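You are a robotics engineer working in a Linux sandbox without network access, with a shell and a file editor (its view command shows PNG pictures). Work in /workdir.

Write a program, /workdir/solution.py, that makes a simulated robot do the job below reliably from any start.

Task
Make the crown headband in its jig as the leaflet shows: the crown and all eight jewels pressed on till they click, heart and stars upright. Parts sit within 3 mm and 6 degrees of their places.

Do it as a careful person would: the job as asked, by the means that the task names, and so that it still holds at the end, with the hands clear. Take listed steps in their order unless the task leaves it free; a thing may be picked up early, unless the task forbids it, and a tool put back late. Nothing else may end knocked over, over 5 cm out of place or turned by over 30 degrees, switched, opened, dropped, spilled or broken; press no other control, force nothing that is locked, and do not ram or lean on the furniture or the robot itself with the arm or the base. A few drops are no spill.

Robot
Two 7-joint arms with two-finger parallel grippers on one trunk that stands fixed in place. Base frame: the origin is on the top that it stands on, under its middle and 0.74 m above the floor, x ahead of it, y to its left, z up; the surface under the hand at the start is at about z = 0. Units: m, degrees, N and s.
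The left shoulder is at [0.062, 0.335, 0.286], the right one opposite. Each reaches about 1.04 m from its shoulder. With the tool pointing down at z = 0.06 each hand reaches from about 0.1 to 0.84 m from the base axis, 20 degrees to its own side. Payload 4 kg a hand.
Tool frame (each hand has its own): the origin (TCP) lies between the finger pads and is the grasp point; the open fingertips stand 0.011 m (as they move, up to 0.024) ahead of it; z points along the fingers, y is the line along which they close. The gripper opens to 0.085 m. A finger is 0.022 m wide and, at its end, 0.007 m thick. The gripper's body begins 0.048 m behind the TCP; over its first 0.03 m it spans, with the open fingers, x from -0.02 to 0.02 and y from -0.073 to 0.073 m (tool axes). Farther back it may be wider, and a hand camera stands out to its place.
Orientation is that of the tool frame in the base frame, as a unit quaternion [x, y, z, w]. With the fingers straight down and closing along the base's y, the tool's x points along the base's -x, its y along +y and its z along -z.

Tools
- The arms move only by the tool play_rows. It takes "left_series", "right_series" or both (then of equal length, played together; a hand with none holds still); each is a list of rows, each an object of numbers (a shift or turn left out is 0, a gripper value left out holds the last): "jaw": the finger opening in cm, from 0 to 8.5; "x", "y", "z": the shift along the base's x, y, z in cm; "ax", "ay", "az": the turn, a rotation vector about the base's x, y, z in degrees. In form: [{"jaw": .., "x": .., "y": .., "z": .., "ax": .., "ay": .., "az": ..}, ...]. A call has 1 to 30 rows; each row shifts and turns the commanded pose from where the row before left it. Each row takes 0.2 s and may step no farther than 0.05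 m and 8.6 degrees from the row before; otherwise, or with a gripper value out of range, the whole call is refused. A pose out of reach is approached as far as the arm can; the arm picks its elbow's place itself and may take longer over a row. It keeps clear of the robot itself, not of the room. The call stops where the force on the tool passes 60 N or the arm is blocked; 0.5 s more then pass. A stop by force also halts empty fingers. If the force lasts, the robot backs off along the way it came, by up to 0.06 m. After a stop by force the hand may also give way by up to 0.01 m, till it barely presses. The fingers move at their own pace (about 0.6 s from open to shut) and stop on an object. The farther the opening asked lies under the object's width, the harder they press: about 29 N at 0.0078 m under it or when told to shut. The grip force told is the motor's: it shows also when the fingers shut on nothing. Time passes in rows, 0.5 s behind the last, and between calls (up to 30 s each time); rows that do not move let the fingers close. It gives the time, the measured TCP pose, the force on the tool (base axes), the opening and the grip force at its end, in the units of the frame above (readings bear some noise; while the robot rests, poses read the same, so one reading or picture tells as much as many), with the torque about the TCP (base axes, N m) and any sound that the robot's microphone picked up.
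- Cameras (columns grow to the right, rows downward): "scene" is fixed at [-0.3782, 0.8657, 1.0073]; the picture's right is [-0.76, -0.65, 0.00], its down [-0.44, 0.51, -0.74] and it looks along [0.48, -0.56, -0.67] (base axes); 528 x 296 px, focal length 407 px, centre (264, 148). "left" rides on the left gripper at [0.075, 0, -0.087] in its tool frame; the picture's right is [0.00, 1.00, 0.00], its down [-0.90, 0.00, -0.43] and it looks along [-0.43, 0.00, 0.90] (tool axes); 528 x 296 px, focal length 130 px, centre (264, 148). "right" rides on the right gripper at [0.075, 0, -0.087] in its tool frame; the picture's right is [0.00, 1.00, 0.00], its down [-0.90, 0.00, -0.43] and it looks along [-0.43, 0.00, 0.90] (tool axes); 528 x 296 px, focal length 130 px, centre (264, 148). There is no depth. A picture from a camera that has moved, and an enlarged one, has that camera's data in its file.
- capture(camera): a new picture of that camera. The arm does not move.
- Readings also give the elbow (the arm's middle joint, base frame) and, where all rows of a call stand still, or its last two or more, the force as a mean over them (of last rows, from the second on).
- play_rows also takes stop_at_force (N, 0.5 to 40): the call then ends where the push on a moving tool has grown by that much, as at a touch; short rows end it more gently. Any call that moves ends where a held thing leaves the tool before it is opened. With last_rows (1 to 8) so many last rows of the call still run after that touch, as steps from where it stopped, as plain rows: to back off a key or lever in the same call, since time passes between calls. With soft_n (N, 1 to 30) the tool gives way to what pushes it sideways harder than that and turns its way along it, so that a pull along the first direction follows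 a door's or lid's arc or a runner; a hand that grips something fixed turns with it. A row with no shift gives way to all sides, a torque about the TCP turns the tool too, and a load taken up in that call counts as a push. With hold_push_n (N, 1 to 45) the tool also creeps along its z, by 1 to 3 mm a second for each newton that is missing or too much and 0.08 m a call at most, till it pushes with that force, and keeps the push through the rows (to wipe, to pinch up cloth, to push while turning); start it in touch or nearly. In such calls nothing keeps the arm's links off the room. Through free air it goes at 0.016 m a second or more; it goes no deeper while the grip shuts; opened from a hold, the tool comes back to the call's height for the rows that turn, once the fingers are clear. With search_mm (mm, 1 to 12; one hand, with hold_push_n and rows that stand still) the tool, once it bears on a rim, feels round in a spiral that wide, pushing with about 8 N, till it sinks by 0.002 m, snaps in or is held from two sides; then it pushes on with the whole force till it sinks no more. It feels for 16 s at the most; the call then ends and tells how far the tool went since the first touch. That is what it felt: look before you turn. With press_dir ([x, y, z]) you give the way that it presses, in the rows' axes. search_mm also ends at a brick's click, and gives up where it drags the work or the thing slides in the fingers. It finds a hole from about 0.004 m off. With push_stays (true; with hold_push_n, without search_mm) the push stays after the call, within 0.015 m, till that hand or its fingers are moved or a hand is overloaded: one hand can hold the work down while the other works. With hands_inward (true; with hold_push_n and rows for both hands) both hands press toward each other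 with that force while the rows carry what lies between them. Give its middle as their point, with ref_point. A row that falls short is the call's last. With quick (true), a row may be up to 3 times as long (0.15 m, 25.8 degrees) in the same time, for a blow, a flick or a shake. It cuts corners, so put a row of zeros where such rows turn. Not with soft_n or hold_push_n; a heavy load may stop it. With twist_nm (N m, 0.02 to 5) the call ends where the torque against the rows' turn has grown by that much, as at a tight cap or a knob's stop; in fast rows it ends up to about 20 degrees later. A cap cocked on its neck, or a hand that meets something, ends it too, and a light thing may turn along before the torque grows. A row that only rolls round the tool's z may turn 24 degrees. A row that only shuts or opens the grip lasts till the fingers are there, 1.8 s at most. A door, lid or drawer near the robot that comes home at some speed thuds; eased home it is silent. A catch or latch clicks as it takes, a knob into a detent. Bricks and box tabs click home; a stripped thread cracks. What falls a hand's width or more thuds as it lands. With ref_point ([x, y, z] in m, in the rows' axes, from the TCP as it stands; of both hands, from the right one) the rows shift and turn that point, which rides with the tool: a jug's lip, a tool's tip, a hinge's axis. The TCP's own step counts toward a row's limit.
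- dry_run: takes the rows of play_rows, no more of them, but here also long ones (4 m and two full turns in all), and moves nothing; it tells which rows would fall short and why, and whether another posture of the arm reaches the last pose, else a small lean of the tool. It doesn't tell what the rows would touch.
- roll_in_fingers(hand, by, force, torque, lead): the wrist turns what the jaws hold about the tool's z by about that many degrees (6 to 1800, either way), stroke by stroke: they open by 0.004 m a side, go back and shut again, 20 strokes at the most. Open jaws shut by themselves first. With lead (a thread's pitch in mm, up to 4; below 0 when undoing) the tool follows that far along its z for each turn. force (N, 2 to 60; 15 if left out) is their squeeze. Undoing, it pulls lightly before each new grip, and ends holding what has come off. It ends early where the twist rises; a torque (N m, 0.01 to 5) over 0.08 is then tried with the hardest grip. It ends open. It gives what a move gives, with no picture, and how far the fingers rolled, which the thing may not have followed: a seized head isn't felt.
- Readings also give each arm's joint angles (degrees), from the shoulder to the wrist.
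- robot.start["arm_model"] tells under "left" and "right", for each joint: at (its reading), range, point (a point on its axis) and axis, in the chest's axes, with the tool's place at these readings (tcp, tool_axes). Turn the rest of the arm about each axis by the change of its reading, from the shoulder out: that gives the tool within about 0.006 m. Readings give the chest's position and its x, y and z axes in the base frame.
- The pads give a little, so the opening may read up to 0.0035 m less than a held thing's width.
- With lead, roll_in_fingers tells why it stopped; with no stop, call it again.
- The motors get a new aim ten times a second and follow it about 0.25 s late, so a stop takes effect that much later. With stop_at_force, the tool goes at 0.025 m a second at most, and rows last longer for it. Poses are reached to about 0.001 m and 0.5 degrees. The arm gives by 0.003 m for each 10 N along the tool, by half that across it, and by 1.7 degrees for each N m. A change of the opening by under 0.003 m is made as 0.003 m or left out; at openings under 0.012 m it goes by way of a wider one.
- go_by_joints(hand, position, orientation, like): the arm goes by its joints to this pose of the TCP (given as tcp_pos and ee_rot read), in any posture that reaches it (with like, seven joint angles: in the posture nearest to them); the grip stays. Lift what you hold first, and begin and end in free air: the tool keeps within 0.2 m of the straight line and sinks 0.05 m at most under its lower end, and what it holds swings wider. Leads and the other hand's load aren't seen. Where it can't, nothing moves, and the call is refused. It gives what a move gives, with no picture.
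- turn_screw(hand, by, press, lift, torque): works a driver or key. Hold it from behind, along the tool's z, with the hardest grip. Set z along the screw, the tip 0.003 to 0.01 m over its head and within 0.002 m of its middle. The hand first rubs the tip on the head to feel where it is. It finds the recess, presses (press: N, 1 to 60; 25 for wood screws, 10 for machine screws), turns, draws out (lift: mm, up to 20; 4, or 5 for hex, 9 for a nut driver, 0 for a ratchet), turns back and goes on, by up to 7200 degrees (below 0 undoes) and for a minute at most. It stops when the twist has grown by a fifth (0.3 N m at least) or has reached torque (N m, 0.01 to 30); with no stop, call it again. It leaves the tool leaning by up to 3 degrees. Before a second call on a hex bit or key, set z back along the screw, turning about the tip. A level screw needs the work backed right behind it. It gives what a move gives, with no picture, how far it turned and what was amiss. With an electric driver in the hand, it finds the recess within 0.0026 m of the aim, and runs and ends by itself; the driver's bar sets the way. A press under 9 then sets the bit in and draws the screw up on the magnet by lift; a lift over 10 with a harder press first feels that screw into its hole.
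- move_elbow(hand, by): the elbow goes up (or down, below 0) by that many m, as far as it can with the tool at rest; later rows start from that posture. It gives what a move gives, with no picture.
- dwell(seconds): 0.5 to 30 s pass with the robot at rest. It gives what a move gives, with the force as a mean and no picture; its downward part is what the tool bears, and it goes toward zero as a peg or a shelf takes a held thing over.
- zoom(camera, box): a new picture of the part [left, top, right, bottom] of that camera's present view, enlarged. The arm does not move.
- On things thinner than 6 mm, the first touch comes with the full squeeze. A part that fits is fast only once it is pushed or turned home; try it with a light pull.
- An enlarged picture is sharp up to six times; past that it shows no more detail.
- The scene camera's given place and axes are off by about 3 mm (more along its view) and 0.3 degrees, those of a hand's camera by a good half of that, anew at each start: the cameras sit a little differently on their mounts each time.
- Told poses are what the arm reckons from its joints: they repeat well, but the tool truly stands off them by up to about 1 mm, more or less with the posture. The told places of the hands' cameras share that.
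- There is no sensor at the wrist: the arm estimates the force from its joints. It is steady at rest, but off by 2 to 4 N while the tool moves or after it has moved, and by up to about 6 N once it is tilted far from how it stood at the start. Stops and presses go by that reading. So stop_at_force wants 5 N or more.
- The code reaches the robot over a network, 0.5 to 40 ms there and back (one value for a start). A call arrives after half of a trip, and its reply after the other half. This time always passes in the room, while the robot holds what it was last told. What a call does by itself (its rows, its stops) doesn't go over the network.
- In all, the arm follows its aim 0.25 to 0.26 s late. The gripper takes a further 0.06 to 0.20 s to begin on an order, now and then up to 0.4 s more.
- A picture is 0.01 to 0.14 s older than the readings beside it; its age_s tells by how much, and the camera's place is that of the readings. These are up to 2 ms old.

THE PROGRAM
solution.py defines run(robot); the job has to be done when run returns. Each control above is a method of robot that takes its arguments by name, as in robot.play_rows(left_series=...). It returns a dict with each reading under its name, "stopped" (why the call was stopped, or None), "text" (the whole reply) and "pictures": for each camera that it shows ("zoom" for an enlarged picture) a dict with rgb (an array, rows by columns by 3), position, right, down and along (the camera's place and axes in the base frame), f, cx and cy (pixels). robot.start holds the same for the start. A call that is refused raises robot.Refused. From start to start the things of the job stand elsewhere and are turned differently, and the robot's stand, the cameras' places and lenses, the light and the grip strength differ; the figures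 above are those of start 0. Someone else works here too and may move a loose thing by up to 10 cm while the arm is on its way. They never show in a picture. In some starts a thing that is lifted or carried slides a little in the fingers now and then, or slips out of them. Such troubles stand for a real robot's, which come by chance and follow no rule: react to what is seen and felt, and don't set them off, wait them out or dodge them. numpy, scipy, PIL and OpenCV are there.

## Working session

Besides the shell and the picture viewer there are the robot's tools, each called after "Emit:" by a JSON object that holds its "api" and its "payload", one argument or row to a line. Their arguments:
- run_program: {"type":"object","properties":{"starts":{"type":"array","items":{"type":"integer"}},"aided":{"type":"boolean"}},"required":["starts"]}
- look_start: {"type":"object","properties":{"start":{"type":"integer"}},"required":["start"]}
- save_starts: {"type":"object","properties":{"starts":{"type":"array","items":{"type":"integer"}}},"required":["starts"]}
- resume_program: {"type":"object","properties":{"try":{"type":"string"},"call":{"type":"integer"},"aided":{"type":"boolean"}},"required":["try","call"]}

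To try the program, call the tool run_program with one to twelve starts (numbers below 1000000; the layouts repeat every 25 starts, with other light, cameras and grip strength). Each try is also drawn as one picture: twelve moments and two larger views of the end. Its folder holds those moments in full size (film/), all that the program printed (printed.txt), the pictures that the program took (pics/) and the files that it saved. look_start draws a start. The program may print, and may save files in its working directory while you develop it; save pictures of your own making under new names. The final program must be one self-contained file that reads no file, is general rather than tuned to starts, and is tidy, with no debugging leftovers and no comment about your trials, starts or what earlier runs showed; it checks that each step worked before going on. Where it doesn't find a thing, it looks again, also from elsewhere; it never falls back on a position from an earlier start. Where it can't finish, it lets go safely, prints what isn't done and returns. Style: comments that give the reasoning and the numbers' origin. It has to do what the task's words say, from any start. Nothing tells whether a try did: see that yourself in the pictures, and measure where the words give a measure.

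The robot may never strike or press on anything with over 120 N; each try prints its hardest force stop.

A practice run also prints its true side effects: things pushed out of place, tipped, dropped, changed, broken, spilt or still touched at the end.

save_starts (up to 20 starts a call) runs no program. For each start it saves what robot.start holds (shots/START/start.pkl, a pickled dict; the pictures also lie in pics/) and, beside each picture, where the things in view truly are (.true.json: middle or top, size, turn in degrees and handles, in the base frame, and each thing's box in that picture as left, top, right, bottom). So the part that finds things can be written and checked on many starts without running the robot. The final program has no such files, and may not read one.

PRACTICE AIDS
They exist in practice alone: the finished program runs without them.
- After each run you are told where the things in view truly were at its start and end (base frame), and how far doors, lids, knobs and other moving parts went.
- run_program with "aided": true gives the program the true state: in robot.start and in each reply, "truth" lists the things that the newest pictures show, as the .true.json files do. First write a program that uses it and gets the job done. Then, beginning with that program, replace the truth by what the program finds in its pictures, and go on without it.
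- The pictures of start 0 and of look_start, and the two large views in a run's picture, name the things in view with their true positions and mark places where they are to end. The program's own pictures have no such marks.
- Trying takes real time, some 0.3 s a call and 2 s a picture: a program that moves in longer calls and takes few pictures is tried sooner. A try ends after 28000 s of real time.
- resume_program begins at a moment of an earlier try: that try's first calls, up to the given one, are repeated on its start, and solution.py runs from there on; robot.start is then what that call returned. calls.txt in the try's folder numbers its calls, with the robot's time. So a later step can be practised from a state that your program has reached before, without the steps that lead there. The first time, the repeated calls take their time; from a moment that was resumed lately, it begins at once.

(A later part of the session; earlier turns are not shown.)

```bash
cd /workdir; cat > my/lib.py <<'E'
import numpy as np, pickle
from scipy.spatial.transform import Rotation as Rot
DOWN=np.array([[-1.,0,0],[0,1,0],[0,0,-1]])
def Rz(d): return Rot.from_euler('z',d,degrees=True).as_matrix()
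def Ry(d): return Rot.from_euler('y',d,degrees=True).as_matrix()
def Rx(d): return Rot.from_euler('x',d,degrees=True).as_matrix()
class Bot:
    def __init__(s,robot):
        s.r=robot; s.last=robot.start; s.n=0
    def pose(s,h):
        return np.array(s.last[h+'_tcp_pos']), Rot.from_quat(s.last[h+'_ee_rot']).as_matrix()
    def move(s,h,p,R=None,jaw=None,step=0.04,astep=8,**kw):
        p0,R0=s.pose(h)
        if R is None: R=R0
        d=np.array(p)-p0; rv=Rot.from_matrix(R@R0.T).as_rotvec(degrees=True)
        n=int(max(1,np.ceil(np.linalg.norm(d)/step),np.ceil(np.linalg.norm(rv)/astep)))
        row=dict(x=d[0]*100/n,y=d[1]*100/n,z=d[2]*100/n,ax=rv[0]/n,ay=rv[1]/n,az=rv[2]/n)
        row={k:float(v) for k,v in row.items()}
        if jaw is not None: row['jaw']=jaw*100
        while n>0:
            m=min(n,30); n-=m
            s.last=s.r.play_rows(**{h+'_series':[dict(row) for _ in range(m)]},**kw)
            if s.last['stopped']: print('STOP',s.last['stopped']); break
        p1,R1=s.pose(h)
        print('move',h,np.round(p,4),'err',np.round((p1-p)*1000,1),np.round(Rot.from_matrix(R1@R.T).as_rotvec(degrees=True),2),'F',s.last[h+'_ft_force'],'q',s.last[h+'_joint angles'])
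        return s.last
    def save(s,name,pic):
        pickle.dump(pic,open(name+'.pkl','wb'))
    def cap(s,c,name=None):
        r=s.r.capture(camera=c); p=r['pictures'][c]
        if name: s.save(name,p)
        return p
    def zoom(s,c,box,name=None):
        r=s.r.zoom(camera=c,box=[float(b) for b in box]); p=r['pictures']['zoom']
        if name: s.save(name,p)
        return p
def proj(c,P):
    d=np.asarray(P,float)-c['position']; z=d@c['along']
    return np.stack([c['cx']+c['f']*(d@c['right'])/z,c['cy']+c['f']*(d@c['down'])/z],-1)
def truth(r):
    T={}
    for t in r['truth']: T.setdefault(t['name'],[]).append(t)
    return T
E
cat > my/e1.py <<'E'
def run(robot):
    b=Bot(robot)
    print(robot.start['truth'])
    for box in ([0,60,210,250],[0,110,90,190],[70,80,170,160],[90,110,200,200],[30,170,130,250],[100,140,160,210],[150,120,210,190],[110,85,170,145]):
        p=b.zoom('scene',box); print({k:(v.shape if k=='rgb' else v) for k,v in p.items()})
    r=b.move('right',[0.40,-0.52,0.15],Rz(0)@DOWN); print(r['text'],r['pictures'].keys())
    b.cap('right')
    b.move('right',[0.246,-0.32,0.15],Rz(45)@DOWN)
    p=b.cap('right')
    p=b.zoom('right',[176,60,352,200])
    print({k:(v.shape if k=='rgb' else v) for k,v in p.items()})
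E
cat my/lib.py my/e1.py > solution.py
```

```text
(no output)
```

Emit:
{"api": "run_program", "payload": {
  "starts": [9],
  "aided": true
}}

```text
start 9: the program ran to its end; ended at 4 s after 13 calls; force stops 0; side effects: none; picture: runs/004_start9/film.png
truly, at the start (base frame, m): gold crown middle [0.113, -0.138, 0.019], turned 122.0 degrees; red heart jewel middle [0.364, -0.524, 0.01], turned 7.0 degrees; blue star jewel middle [0.332, -0.459, 0.01], turned -4.0 degrees; blue star jewel middle [0.397, -0.585, 0.01], turned -38.0 degrees; green round jewel middle [0.301, -0.555, 0.01], turned -18.0 degrees; pink round jewel middle [0.412, -0.538, 0.01], turned -9.0 degrees; purple round jewel middle [0.38, -0.475, 0.01], turned -18.0 degrees; pink round jewel middle [0.349, -0.571, 0.01], turned 2.0 degrees; green round jewel middle [0.427, -0.491, 0.01], turned -18.0 degrees; leaflet middle [0.356, -0.063, 0.133], turned -40.0 degrees; jewel tray middle [0.364, -0.523, 0.005], turned -18.0 degrees; pink headband middle [0.246, -0.32, 0.016], turned -45.0 degrees
truly, at the end (base frame, m): gold crown middle [0.113, -0.138, 0.019], turned 122.0 degrees; red heart jewel middle [0.364, -0.524, 0.01], turned 7.0 degrees; blue star jewel middle [0.332, -0.459, 0.01], turned -4.0 degrees; blue star jewel middle [0.397, -0.585, 0.01], turned -38.0 degrees; green round jewel middle [0.301, -0.555, 0.01], turned -18.0 degrees; pink round jewel middle [0.412, -0.538, 0.01], turned -9.0 degrees; purple round jewel middle [0.38, -0.475, 0.01], turned -18.0 degrees; pink round jewel middle [0.349, -0.571, 0.01], turned 2.0 degrees; green round jewel middle [0.427, -0.491, 0.01], turned -18.0 degrees; pink headband middle [0.246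, -0.32, 0.016], turned -45.0 degrees; jewel tray middle [0.364, -0.523, 0.005], turned -18.0 degrees; leaflet middle [0.356, -0.063, 0.133], turned -40.0 degrees
, 'down': array([-0.3651,  0.0697, -0.9284]), 'along': array([ 0.9119, -0.174 , -0.3716]), 'f': 1337.3, 'cx': 655.4, 'cy': 125.0, 'age_s': 0.045, 'rgb': (296, 528, 3)}
{'position': array([-0.569 , -0.2402,  0.4728]), 'right': array([-0.1875, -0.9823,  0.    ]), 'down': array([-0.3651,  0.0697, -0.9284]), 'along': array([ 0.9119, -0.174 , -0.3716]), 'f': 1504.5, 'cx': 944.8, 'cy': -81.4, 'age_s': 0.029, 'rgb': (296, 528, 3)}
{'position': array([-0.569 , -0.2402,  0.4728]), 'right': array([-0.1875, -0.9823,  0.    ]), 'down': array([-0.3651,  0.0697, -0.9284]), 'along': array([ 0.9119, -0.174 , -0.3716]), 'f': 1719.4, 'cx': 830.6, 'cy': 33.8, 'age_s': 0.036, 'rgb': (296, 528, 3)}
{'position': array([-0.569 , -0.2402,  0.4728]), 'right': array([-0.1875, -0.9823,  0.    ]), 'down': array([-0.3651,  0.0697, -0.9284]), 'along': array([ 0.9119, -0.174 , -0.3716]), 'f': 1719.4, 'cx': 619.2, 'cy': 118.4, 'age_s': 0.019, 'rgb': (296, 528, 3)}
{'position': array([-0.569 , -0.2402,  0.4728]), 'right': array([-0.1875, -0.9823,  0.    ]), 'down': array([-0.3651,  0.0697, -0.9284]), 'along': array([ 0.9119, -0.174 , -0.3716]), 'f': 2006.0, 'cx': 875.7, 'cy': 310.8, 'age_s': 0.036, 'rgb': (296, 528, 3)}
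move right [ 0.4  -0.52  0.15] err [-0.2  0.1  0. ] [-0.11  0.   -0.11] F [1.9, -3.1, 2.6] q [-13.1, 22.9, 21.6, 111.5, -11.1, 47.5, -139.4]
t: 1.9
left_tcp_pos: [0.5364, -0.0849, 0.2892]
left_ee_rot: [0.0, 1.0, -0.001, 0.0]
left_ft_force: [0.3, 0.5, 0.3]
left_torque: [-0.07, 0.05, -0.01]
left_width: 0.0853
left_grip_force: 0.1
left_joint angles: [42.0, 49.3, 4.0, 33.5, -3.1, 97.2, 140.2]
left_elbow: [0.301, 0.1201, 0.56]
right_tcp_pos: [0.3998, -0.5199, 0.15]
right_ee_rot: [0.001, 1.0, -0.001, 0.0]
right_ft_force: [1.9, -3.1, 2.6]
right_torque: [0.56, 0.07, 0.05]
right_width: 0.0853
right_grip_force: 0.1
right_joint angles: [-13.1, 22.9, 21.6, 111.5, -11.1, 47.5, -139.4]
right_elbow: [0.2199, -0.373, 0.6721]
right joints allow a turn about the tool's z of: [90.0, -360.0]
chest position: [-0.0001, 0.0, 0.2859]
chest axes: [[1.0, 0.0, 0.0], [0.0, 1.0, 0.0], [0.0, 0.0, 1.0]] dict_keys([])
move right [ 0.246 -0.32   0.15 ] err [ 0.   0.3 -0.1] [0.17 0.19 0.03] F [-0.7, -1.9, 1.2] q [8.1, -1.1, 5.5, 142.9, 0.0, 38.4, -137.6]
{'position': array([ 0.1941, -0.3731,  0.2372]), 'right': array([-0.7058,  0.7084,  0.0046]), 'down': array([0.6413, 0.6362, 0.4288]), 'along': array([ 0.3008,  0.3056, -0.9034]), 'f': 274.8, 'cx': 264.0, 'cy': 186.1, 'age_s': 0.012, 'rgb': (296, 528, 3)}
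```

```bash
cd /workdir; ls -R runs/004_start9 | head -60; cat runs/004_start9/calls.txt; cat > my/m.py <<'E'
import sys,glob
from PIL import Image, ImageDraw
out=sys.argv[1]; cols=int(sys.argv[2]); fs=sys.argv[3:]
ims=[Image.open(f).convert('RGB') for f in fs]
w=max(i.width for i in ims); h=max(i.height for i in ims)
M=Image.new('RGB',(w*cols,h*((len(ims)+cols-1)//cols)))
for i,(im,f) in enumerate(zip(ims,fs)):
    ImageDraw.Draw(im).text((3,3),f.split('/')[-1],fill=(255,255,0)); M.paste(im,(w*(i%cols),h*(i//cols)))
M.save(out)
E
python3 my/m.py my/a.png 3 $(ls runs/004_start9/pics/*.png | grep -v 000_)
```

```text
runs/004_start9:
calls.txt
film
film.png
pics
printed.txt
solution.py

runs/004_start9/film:
00_0s.png
01_0s.png
02_0s.png
03_0s.png
04_0s.png
05_0s.png
06_4s.png
07_4s.png
08_4s.png
09_4s.png
10_4s.png
11_4s.png

runs/004_start9/pics:
000_left.json
000_left.png
000_right.json
000_right.png
000_scene.json
000_scene.png
001_zoom.json
001_zoom.png
002_zoom.json
002_zoom.png
003_zoom.json
003_zoom.png
004_zoom.json
004_zoom.png
005_zoom.json
005_zoom.png
006_zoom.json
006_zoom.png
007_zoom.json
007_zoom.png
008_zoom.json
008_zoom.png
010_right.json
010_right.png
012_right.json
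012_right.png
013_zoom.json
013_zoom.png
1 0.1 s zoom
2 0.1 s zoom
3 0.1 s zoom
4 0.2 s zoom
5 0.2 s zoom
6 0.3 s zoom
7 0.3 s zoom
8 0.4 s zoom
9 1.9 s play_rows
10 2.0 s capture
11 4.1 s play_rows
12 4.1 s capture
13 4.2 s zoom
```

View /workdir/my/a.png

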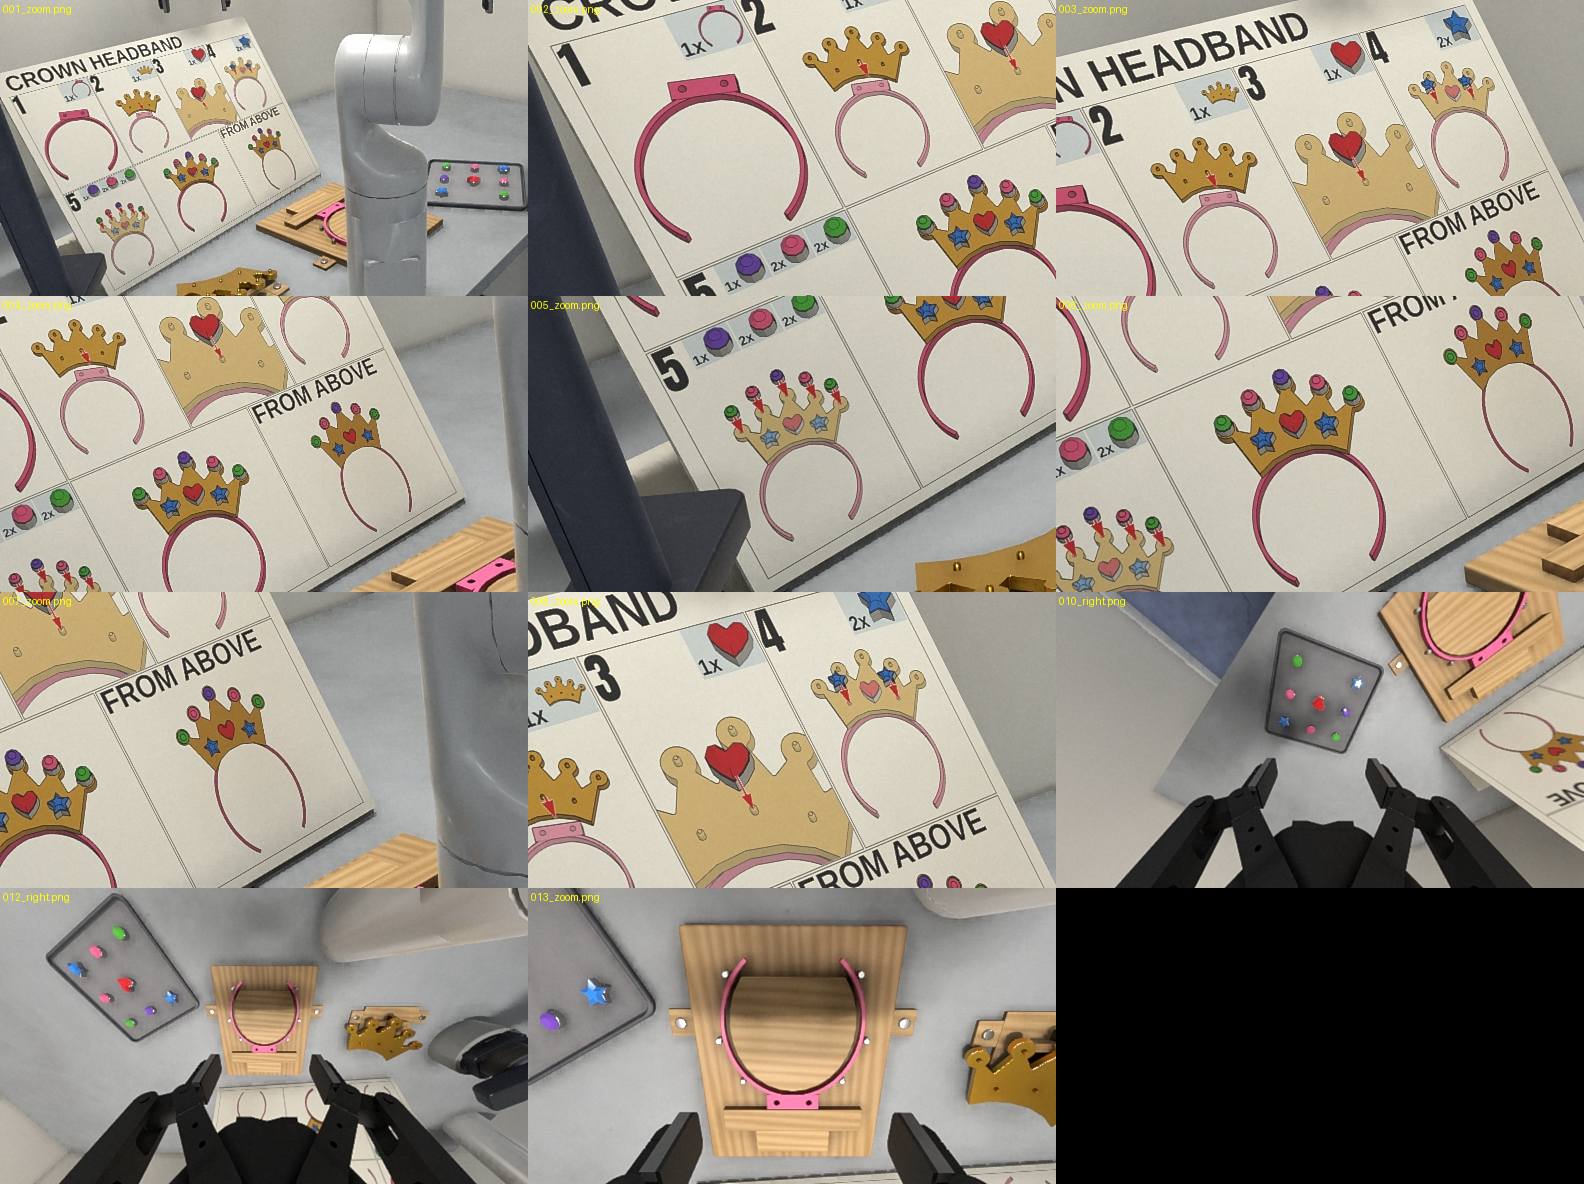

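```bash
cd /workdir; cat >> my/lib.py <<'E'
def look_pose(target,dist,yaw,pitch=0):
    """tool pose so that the camera is at dist from target, looking at it; pitch 0 = from straight above (tool stays down)"""
    R=Rz(yaw)@Ry(pitch)@DOWN
    cam=np.array(target)+Rz(yaw)@Ry(pitch)@np.array([0,0,dist])
    return cam-R@np.array([0.075,0,-0.087]),R
def zoom_at(b,h,c,P,k=6,name=None):
    u,v=proj(c,P); w,hh=528/k,296/k
    return b.zoom(h,[u-w/2,v-hh/2,u+w/2,v+hh/2],name)
E
cat > my/e2.py <<'E'
def run(robot):
    b=Bot(robot)
    T=truth(robot.start)
    cr=np.array(T['gold crown'][0]['centre'])
    b.move('right',[0.45,-0.58,0.26])
    for i,(yaw,dist,dx) in enumerate([(0,0.17,0),(-25,0.15,0.06),(-80,0.14,0.075)]):
        p,R=look_pose(cr,dist,yaw); p=p-Rz(yaw)@np.array([dx,0,0])
        b.move('left',p,R); c=b.cap('left')
        zoom_at(b,'left',c,cr,2.5)
        zoom_at(b,'left',c,cr,6)
    jg=np.array([0.305,-0.26,0.02])
    b.move('left',[0.2,-0.2,0.12])
    for i,(yaw,dist,dx) in enumerate([(45,0.14,0.04),(-45,0.14,0.0),(-45,0.12,0.08)]):
        p,R=look_pose(jg,dist,yaw); p=p-Rz(yaw)@np.array([dx,0,0])
        b.move('left',p,R); c=b.cap('left')
        zoom_at(b,'left',c,jg,2.5)
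        zoom_at(b,'left',c,jg,6)
    b.move('left',[0.2,-0.1,0.25])
    h=np.array(T['red heart jewel'][0]['centre'])
    for i,(yaw,dist,dx) in enumerate([(0,0.14,0.0),(0,0.115,0.075)]):
        p,R=look_pose(h,dist,yaw); p=p-Rz(yaw)@np.array([dx,0,0])
        b.move('right',p,R); c=b.cap('right')
        zoom_at(b,'right',c,h,2)
        zoom_at(b,'right',c,h,6)
        zoom_at(b,'right',c,T['blue star jewel'][0]['centre'],6)
        zoom_at(b,'right',c,T['pink round jewel'][0]['centre'],6)
E
cat my/lib.py my/e2.py > solution.py
```

```text
(no output)
```

Emit:
{"api": "run_program", "payload": {
  "starts": [1],
  "aided": true
}}

```text
start 1: the program ran to its end; ended at 20 s after 39 calls; force stops 0; side effects: none; picture: runs/005_start1/film.png
truly, at the start (base frame, m): gold crown middle [0.161, -0.157, 0.008], turned 65.0 degrees; red heart jewel middle [0.414, -0.499, 0.01], turned -49.0 degrees; blue star jewel middle [0.449, -0.435, 0.01], turned -60.0 degrees; blue star jewel middle [0.382, -0.56, 0.01], turned -94.0 degrees; green round jewel middle [0.352, -0.464, 0.01], turned -74.0 degrees; pink round jewel middle [0.428, -0.546, 0.01], turned -65.0 degrees; purple round jewel middle [0.462, -0.484, 0.01], turned -74.0 degrees; pink round jewel middle [0.366, -0.512, 0.01], turned -54.0 degrees; green round jewel middle [0.476, -0.532, 0.01], turned -74.0 degrees; leaflet middle [0.544, -0.16, 0.133], turned -57.0 degrees; jewel tray middle [0.414, -0.498, 0.005], turned -74.0 degrees; pink headband middle [0.246, -0.32, 0.016], turned -45.0 degrees
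truly, at the end (base frame, m): gold crown middle [0.161, -0.157, 0.008], turned 65.0 degrees; red heart jewel middle [0.414, -0.499, 0.01], turned -49.0 degrees; blue star jewel middle [0.382, -0.56, 0.01], turned -94.0 degrees; green round jewel middle [0.352, -0.464, 0.01], turned -74.0 degrees; pink round jewel middle [0.428, -0.546, 0.01], turned -65.0 degrees; purple round jewel middle [0.462, -0.484, 0.01], turned -74.0 degrees; pink round jewel middle [0.366, -0.512, 0.01], turned -54.0 degrees; green round jewel middle [0.476, -0.532, 0.01], turned -74.0 degrees; jewel tray middle [0.414, -0.498, 0.005], turned -74.0 degrees; pink headband middle [0.246, -0.32, 0.016], turned -45.0 degrees; leaflet middle [0.544, -0.16, 0.133], turned -57.0 degrees
move right [ 0.45 -0.58  0.26] err [-0.3 -0.1  0.2] [-0.11  0.   -0.  ] F [1.7, 0.3, -1.3] q [-20.0, 23.4, 18.9, 86.6, -7.7, 71.1, -140.2]
move left [ 0.236 -0.157  0.091] err [-0.5 -0.1 -0.4] [ 0.11 -0.11  0.  ] F [0.3, -0.2, 0.4] q [69.3, 41.3, -1.3, 88.7, 1.3, 50.1, 108.9]
move left [ 0.1746 -0.1633  0.071 ] err [ 0.  -0.1  0.1] [ 0.11 -0.02  0.18] F [0.5, 0.4, 0.2] q [72.4, 42.3, -7.1, 92.0, 6.7, 46.2, 122.6]
move left [ 0.161 -0.157  0.061] err [ 0.5 -0.2  0.1] [ 0.    0.   -0.18] F [0.7, 1.3, 0.1] q [64.7, 44.4, -21.8, 93.9, 21.2, 45.9, 164.5]
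move left [ 0.2  -0.2   0.12] err [0.3 0.4 0.2] [0.07 0.09 0.16] F [0.8, -0.3, -0.1] q [59.4, 45.9, -28.9, 79.3, 23.3, 60.8, 167.7]
move left [ 0.3297 -0.2353  0.073 ] err [-0.3 -0.3  0.5] [ 0.17  0.19 -0.18] F [0.6, 0.2, 0.2] q [65.6, 55.4, 2.7, 61.4, -2.5, 63.4, 72.3]
move left [ 0.358 -0.313  0.073] err [-0.1  0.1  0.6] [-0.55  0.47 -0.03] F [-0.8, 0.8, 0.6] q [61.6, 71.2, -15.8, 27.3, 14.4, 82.2, 156.3]
move left [ 0.3015 -0.2565  0.053 ] err [ 1.1 -0.3  0. ] [ 0.38 -0.28 -0.03] F [0.0, 0.8, -0.1] q [61.9, 59.2, -13.8, 58.9, 13.7, 63.6, 149.7]
move left [ 0.2  -0.1   0.25] err [-0.8  0.7  0.2] [-0.11  0.04 -0.  ] F [0.9, -0.9, 0.7] q [59.0, 23.8, -19.1, 88.6, 8.5, 69.3, 145.2]
move right [ 0.489 -0.499  0.063] err [0.1 0.2 0.5] [-0.23  0.    0.  ] F [1.6, -0.8, 0.2] q [-12.1, 38.7, 14.2, 102.6, -13.5, 40.3, -146.4]
move right [ 0.414 -0.499  0.038] err [ 0.1  0.3 -0.2] [ 0.46 -0.34  0.11] F [1.7, -1.4, -1.0] q [-17.5, 36.1, 12.0, 117.0, -16.0, 28.3, -138.6]
```

```bash
cd /workdir; python3 my/m.py my/a.png 3 $(ls runs/005_start1/pics/*.png | grep -v 000_ | head -9); python3 my/m.py my/b.png 3 $(ls runs/005_start1/pics/*.png | grep -v 000_ | tail -n +10 | head -9); python3 my/m.py my/c.png 3 $(ls runs/005_start1/pics/*.png | grep -v 000_ | tail -n +19 | grep zoom)
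```

```text
(no output)
```

View /workdir/my/a.png

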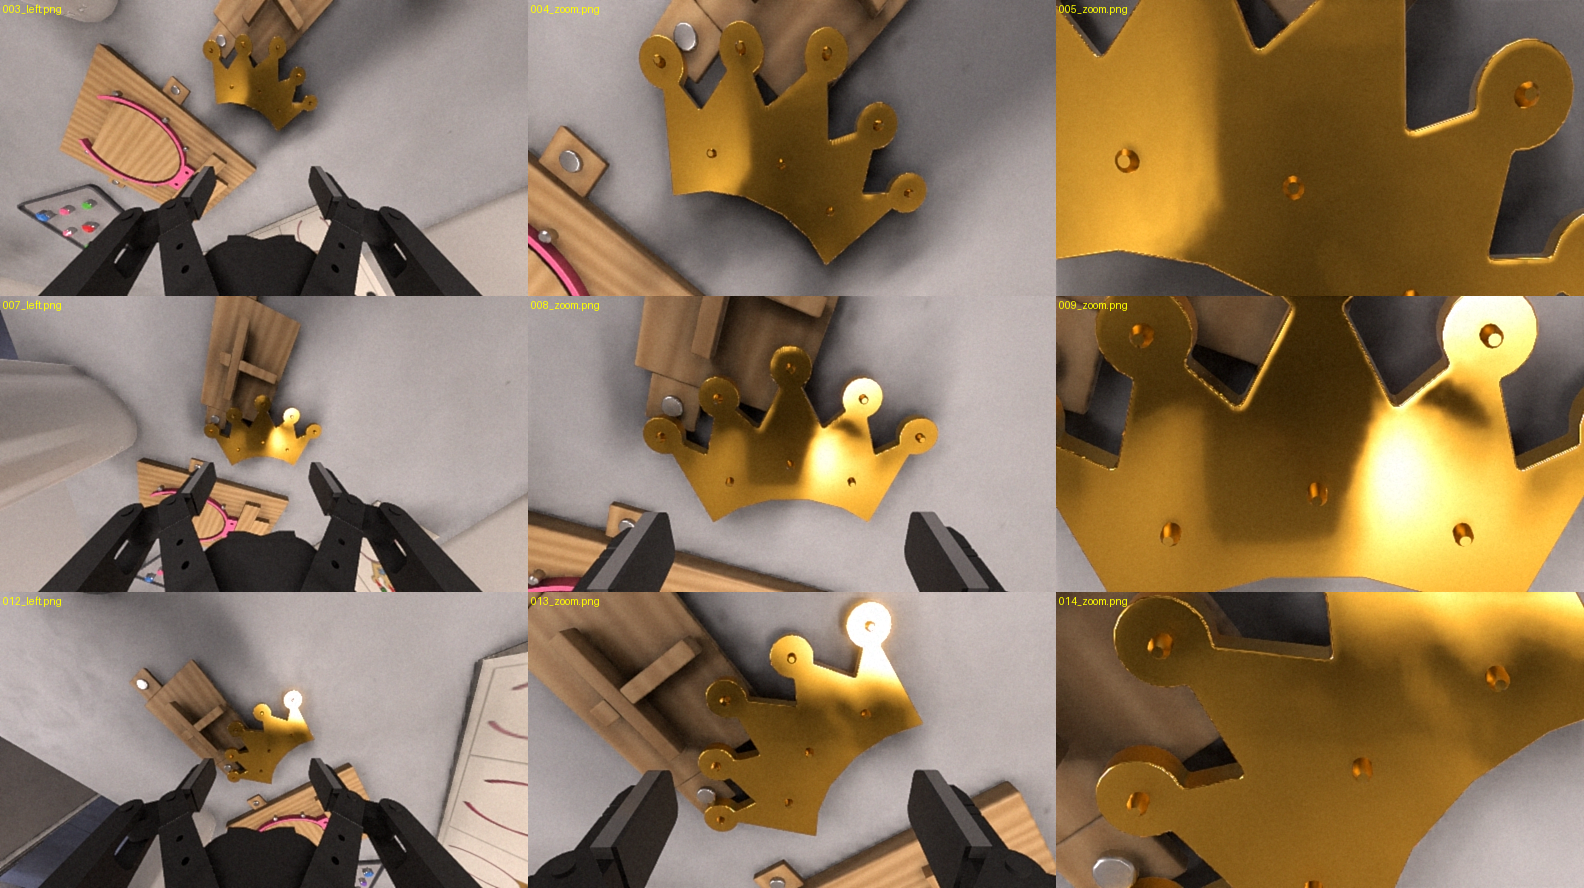

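View /workdir/my/b.png

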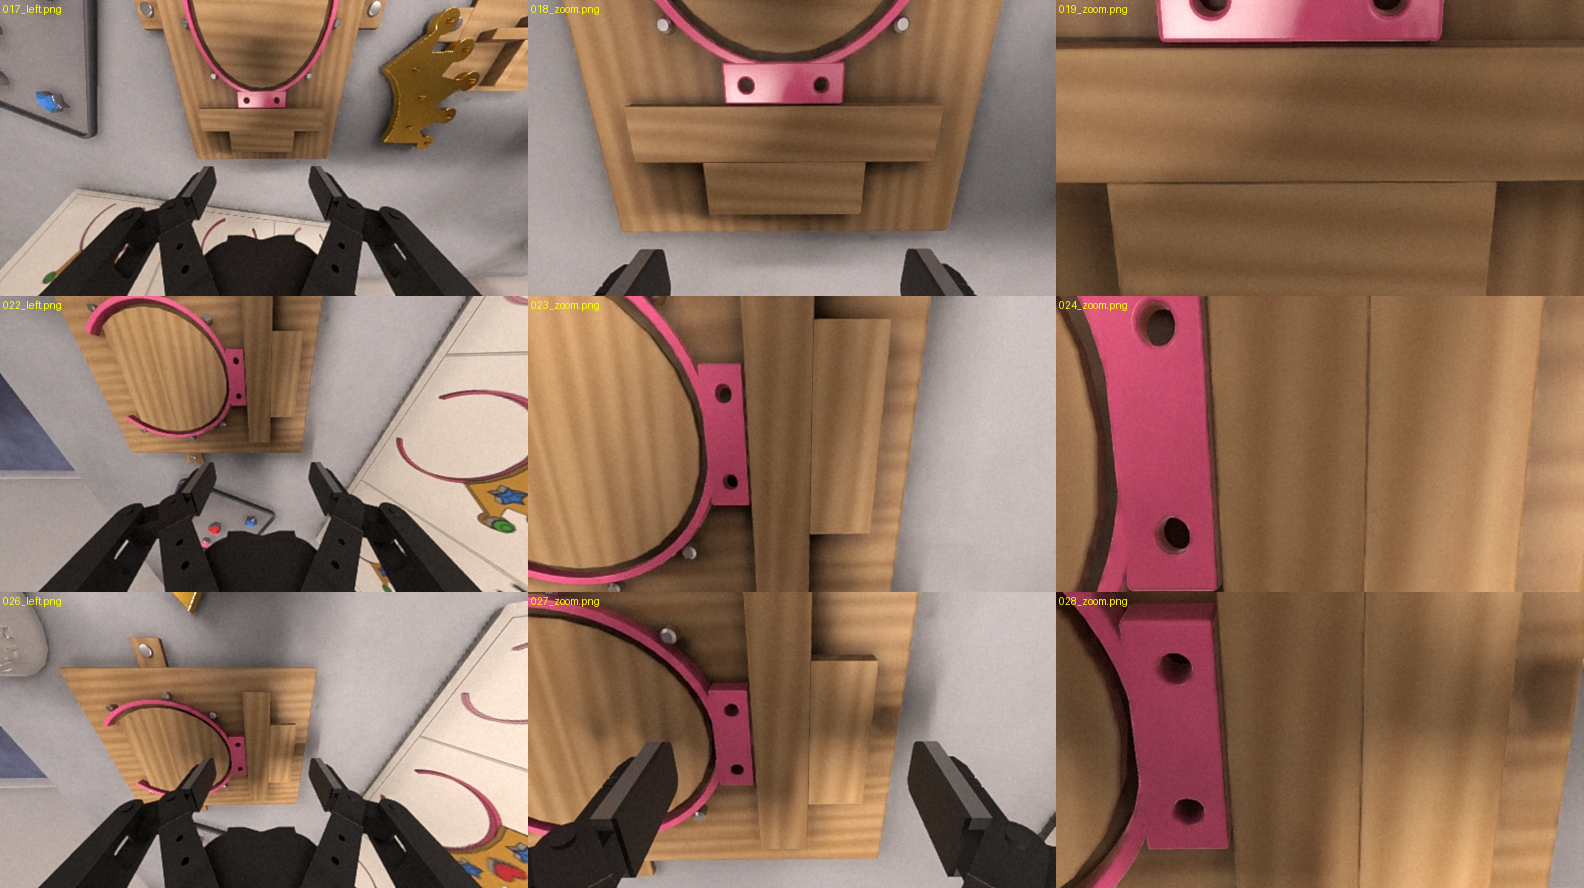

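View /workdir/my/c.png

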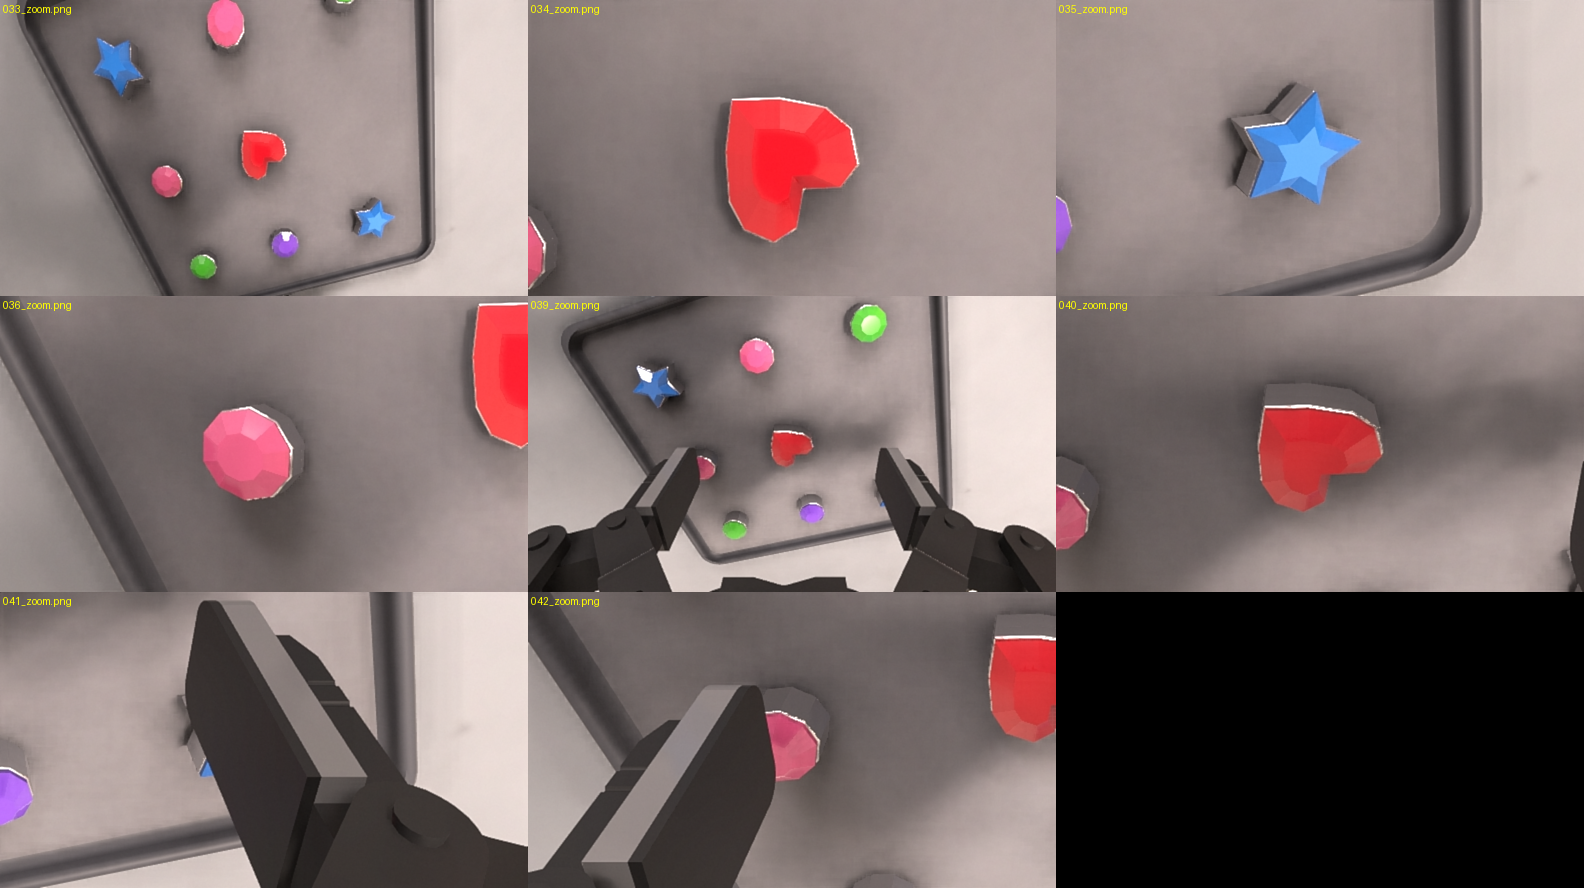

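```bash
cd /workdir; cat > my/u.py <<'E'
import json,numpy as np,cv2
from PIL import Image
from scipy.spatial.transform import Rotation as Rot
def load(path):
    path=path.replace('.png','')
    c={k:(np.array(v) if isinstance(v,list) else v) for k,v in json.load(open(path+'.json')).items()}
    c['rgb']=np.array(Image.open(path+'.png').convert('RGB')); return c
def proj(c,P):
    d=np.asarray(P,float)-c['position']; z=d@c['along']
    return np.stack([c['cx']+c['f']*(d@c['right'])/z,c['cy']+c['f']*(d@c['down'])/z],-1)
def ray(c,uv):
    uv=np.asarray(uv,float)
    return c['along']+((uv[...,0:1]-c['cx'])/c['f'])*c['right']+((uv[...,1:2]-c['cy'])/c['f'])*c['down']
def hit(c,uv,z):
    r=ray(c,uv); return c['position']+r*((z-c['position'][2])/r[...,2:3])
def Rz(d): return Rot.from_euler('z',d,degrees=True).as_matrix()
def ortho(c,o,R,w,h,res,grid=True):
    """picture of plane through o, right = R[:,0], up = R[:,1]"""
    nx,ny=int(w/res),int(h/res)
    X,Y=np.meshgrid((np.arange(nx)+.5-nx/2)*res,-(np.arange(ny)+.5-ny/2)*res)
    P=np.array(o)+X[...,None]*R[:,0]+Y[...,None]*R[:,1]
    uv=(proj(c,P)-0.5).astype(np.float32)
    im=cv2.remap(c['rgb'],uv[...,0],uv[...,1],cv2.INTER_CUBIC)
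    if grid:
        ov=im.copy()
        for k in range(-20,21):
            x=int(round(nx/2+k*0.01/res)); y=int(round(ny/2-k*0.01/res))
            cv2.line(ov,(x,0),(x,ny),(0,255,255),1); cv2.line(ov,(0,y),(nx,y),(0,255,255),1)
            cv2.putText(ov,str(k*10),(x+1,10),0,0.35,(255,255,255)); cv2.putText(ov,str(k*10),(0,y-1),0,0.35,(255,255,255))
        im=cv2.addWeighted(im,0.65,ov,0.35,0)
    return im
def save(p,im): Image.fromarray(im).save(p)
def triang(cs,uvs):
    A=np.zeros((3,3));b=np.zeros(3)
    for c,uv in zip(cs,uvs):
        r=ray(c,uv); r/=np.linalg.norm(r); M=np.eye(3)-np.outer(r,r); A+=M; b+=M@c['position']
    P=np.linalg.solve(A,b); return P,[np.round(proj(c,P)-uv,1) for c,uv in zip(cs,uvs)]
E
cd my; python3 -c "
from u import *
d='../runs/005_start1/pics/'
ims=[ortho(load(d+n),[0.161,-0.157,0.012],Rz(65),0.15,0.10,0.0002) for n in ['004_zoom','008_zoom','013_zoom']]
ims.append((sum(i.astype(float) for i in ims)/3).astype(np.uint8))
save('a.png',np.vstack([np.hstack(ims[:2]),np.hstack(ims[2:])]))
ims=[ortho(load(d+n),[0.246+.09*.7071,-0.32+.09*.7071,0.020],Rz(-45),0.15,0.10,0.0002) for n in ['018_zoom','023_zoom','027_zoom']]
ims.append((sum(i.astype(float) for i in ims)/3).astype(np.uint8))
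save('b.png',np.vstack([np.hstack(ims[:2]),np.hstack(ims[2:])]))
"
```

```text
(no output)
```

View /workdir/my/a.png

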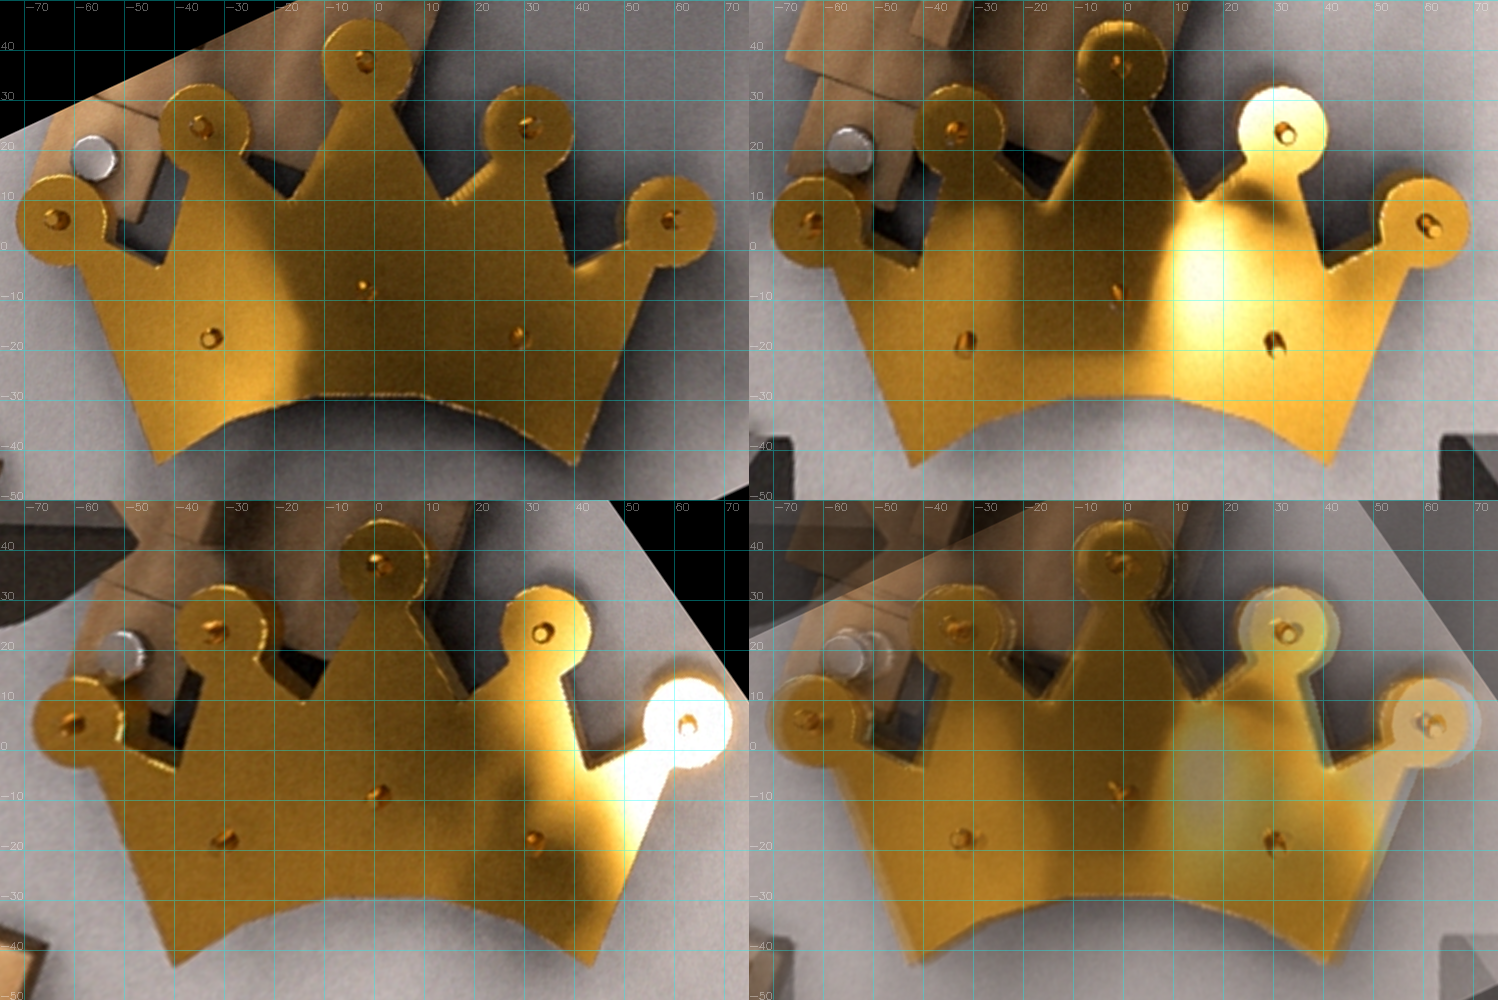

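View /workdir/my/b.png

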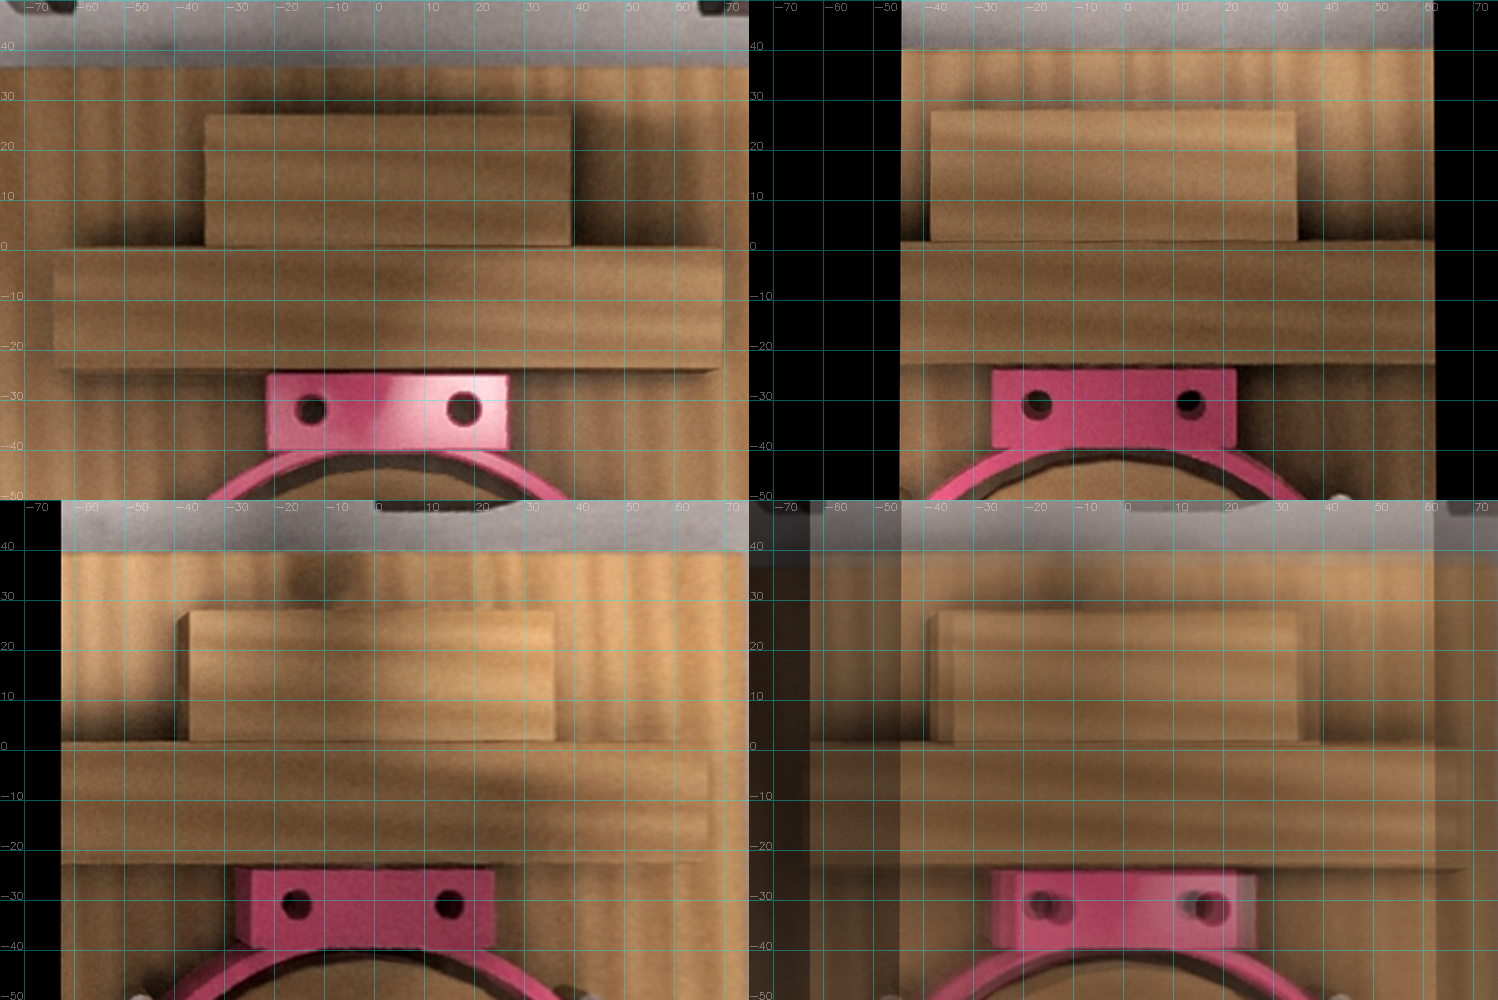

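View /workdir/runs/005_start1/film.png

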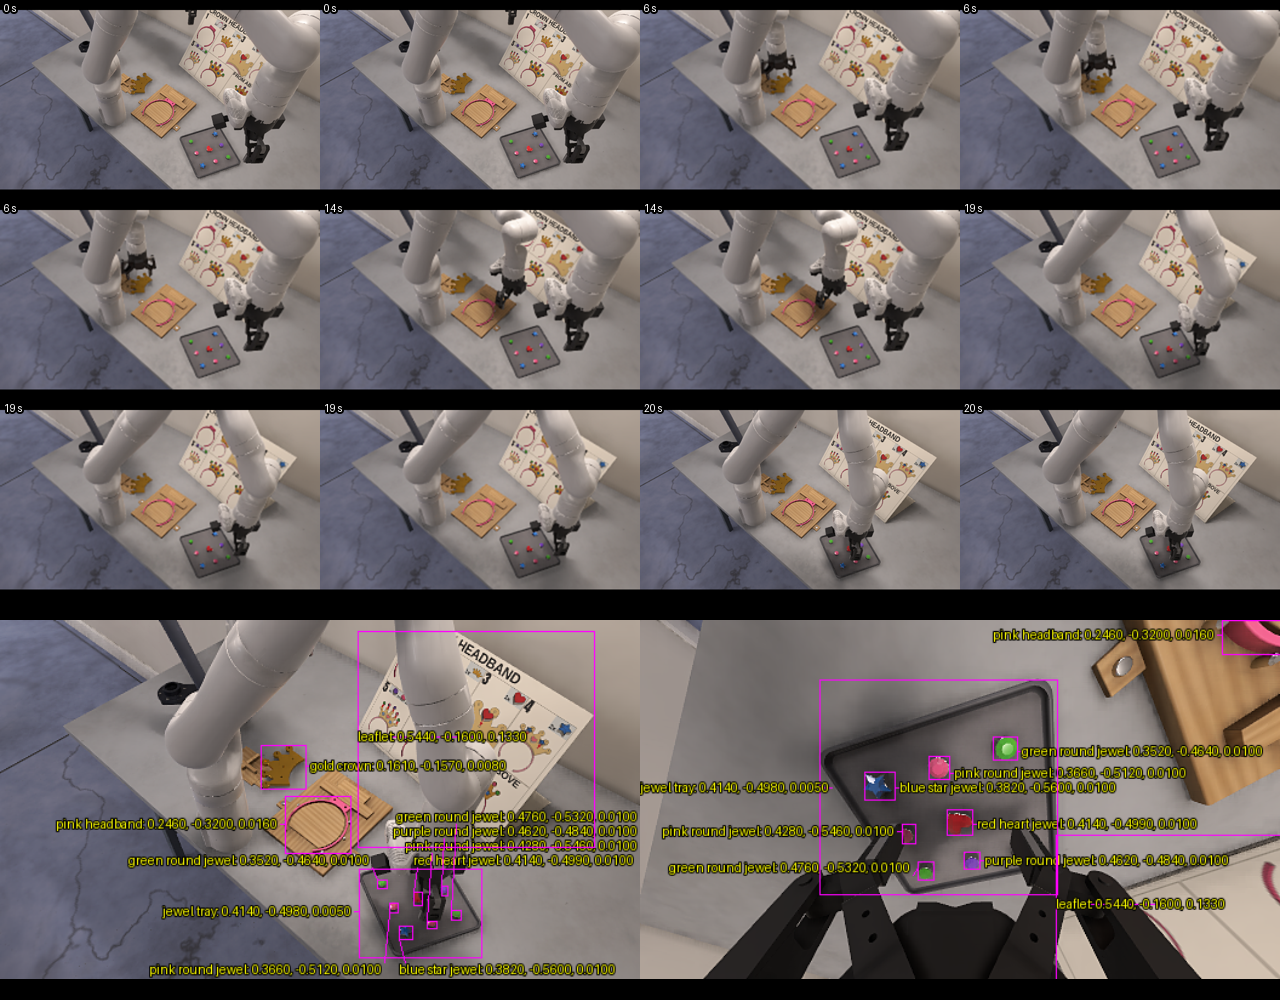

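```bash
cd /workdir/my; python3 -c "
from u import *
import pickle,glob
d='../runs/004_start9/pics/'
c=load(d+'001_zoom')
# leaflet corners in the picture -> plane
R=Rz(-40); ctr=np.array([0.356,-0.063,0])
for uv,z in [((1,68),0.265),((243,16),0.265),((320,176),0.0),((113,292),0.0)]:
    print(R.T@(hit(c,uv,z)-ctr))
" 
```

```text
[-0.18738417  0.06761753  0.265     ]
[0.20047578 0.03980307 0.265     ]
[ 0.19974243 -0.1042519   0.        ]
[-0.19868481 -0.08296064  0.        ]
```

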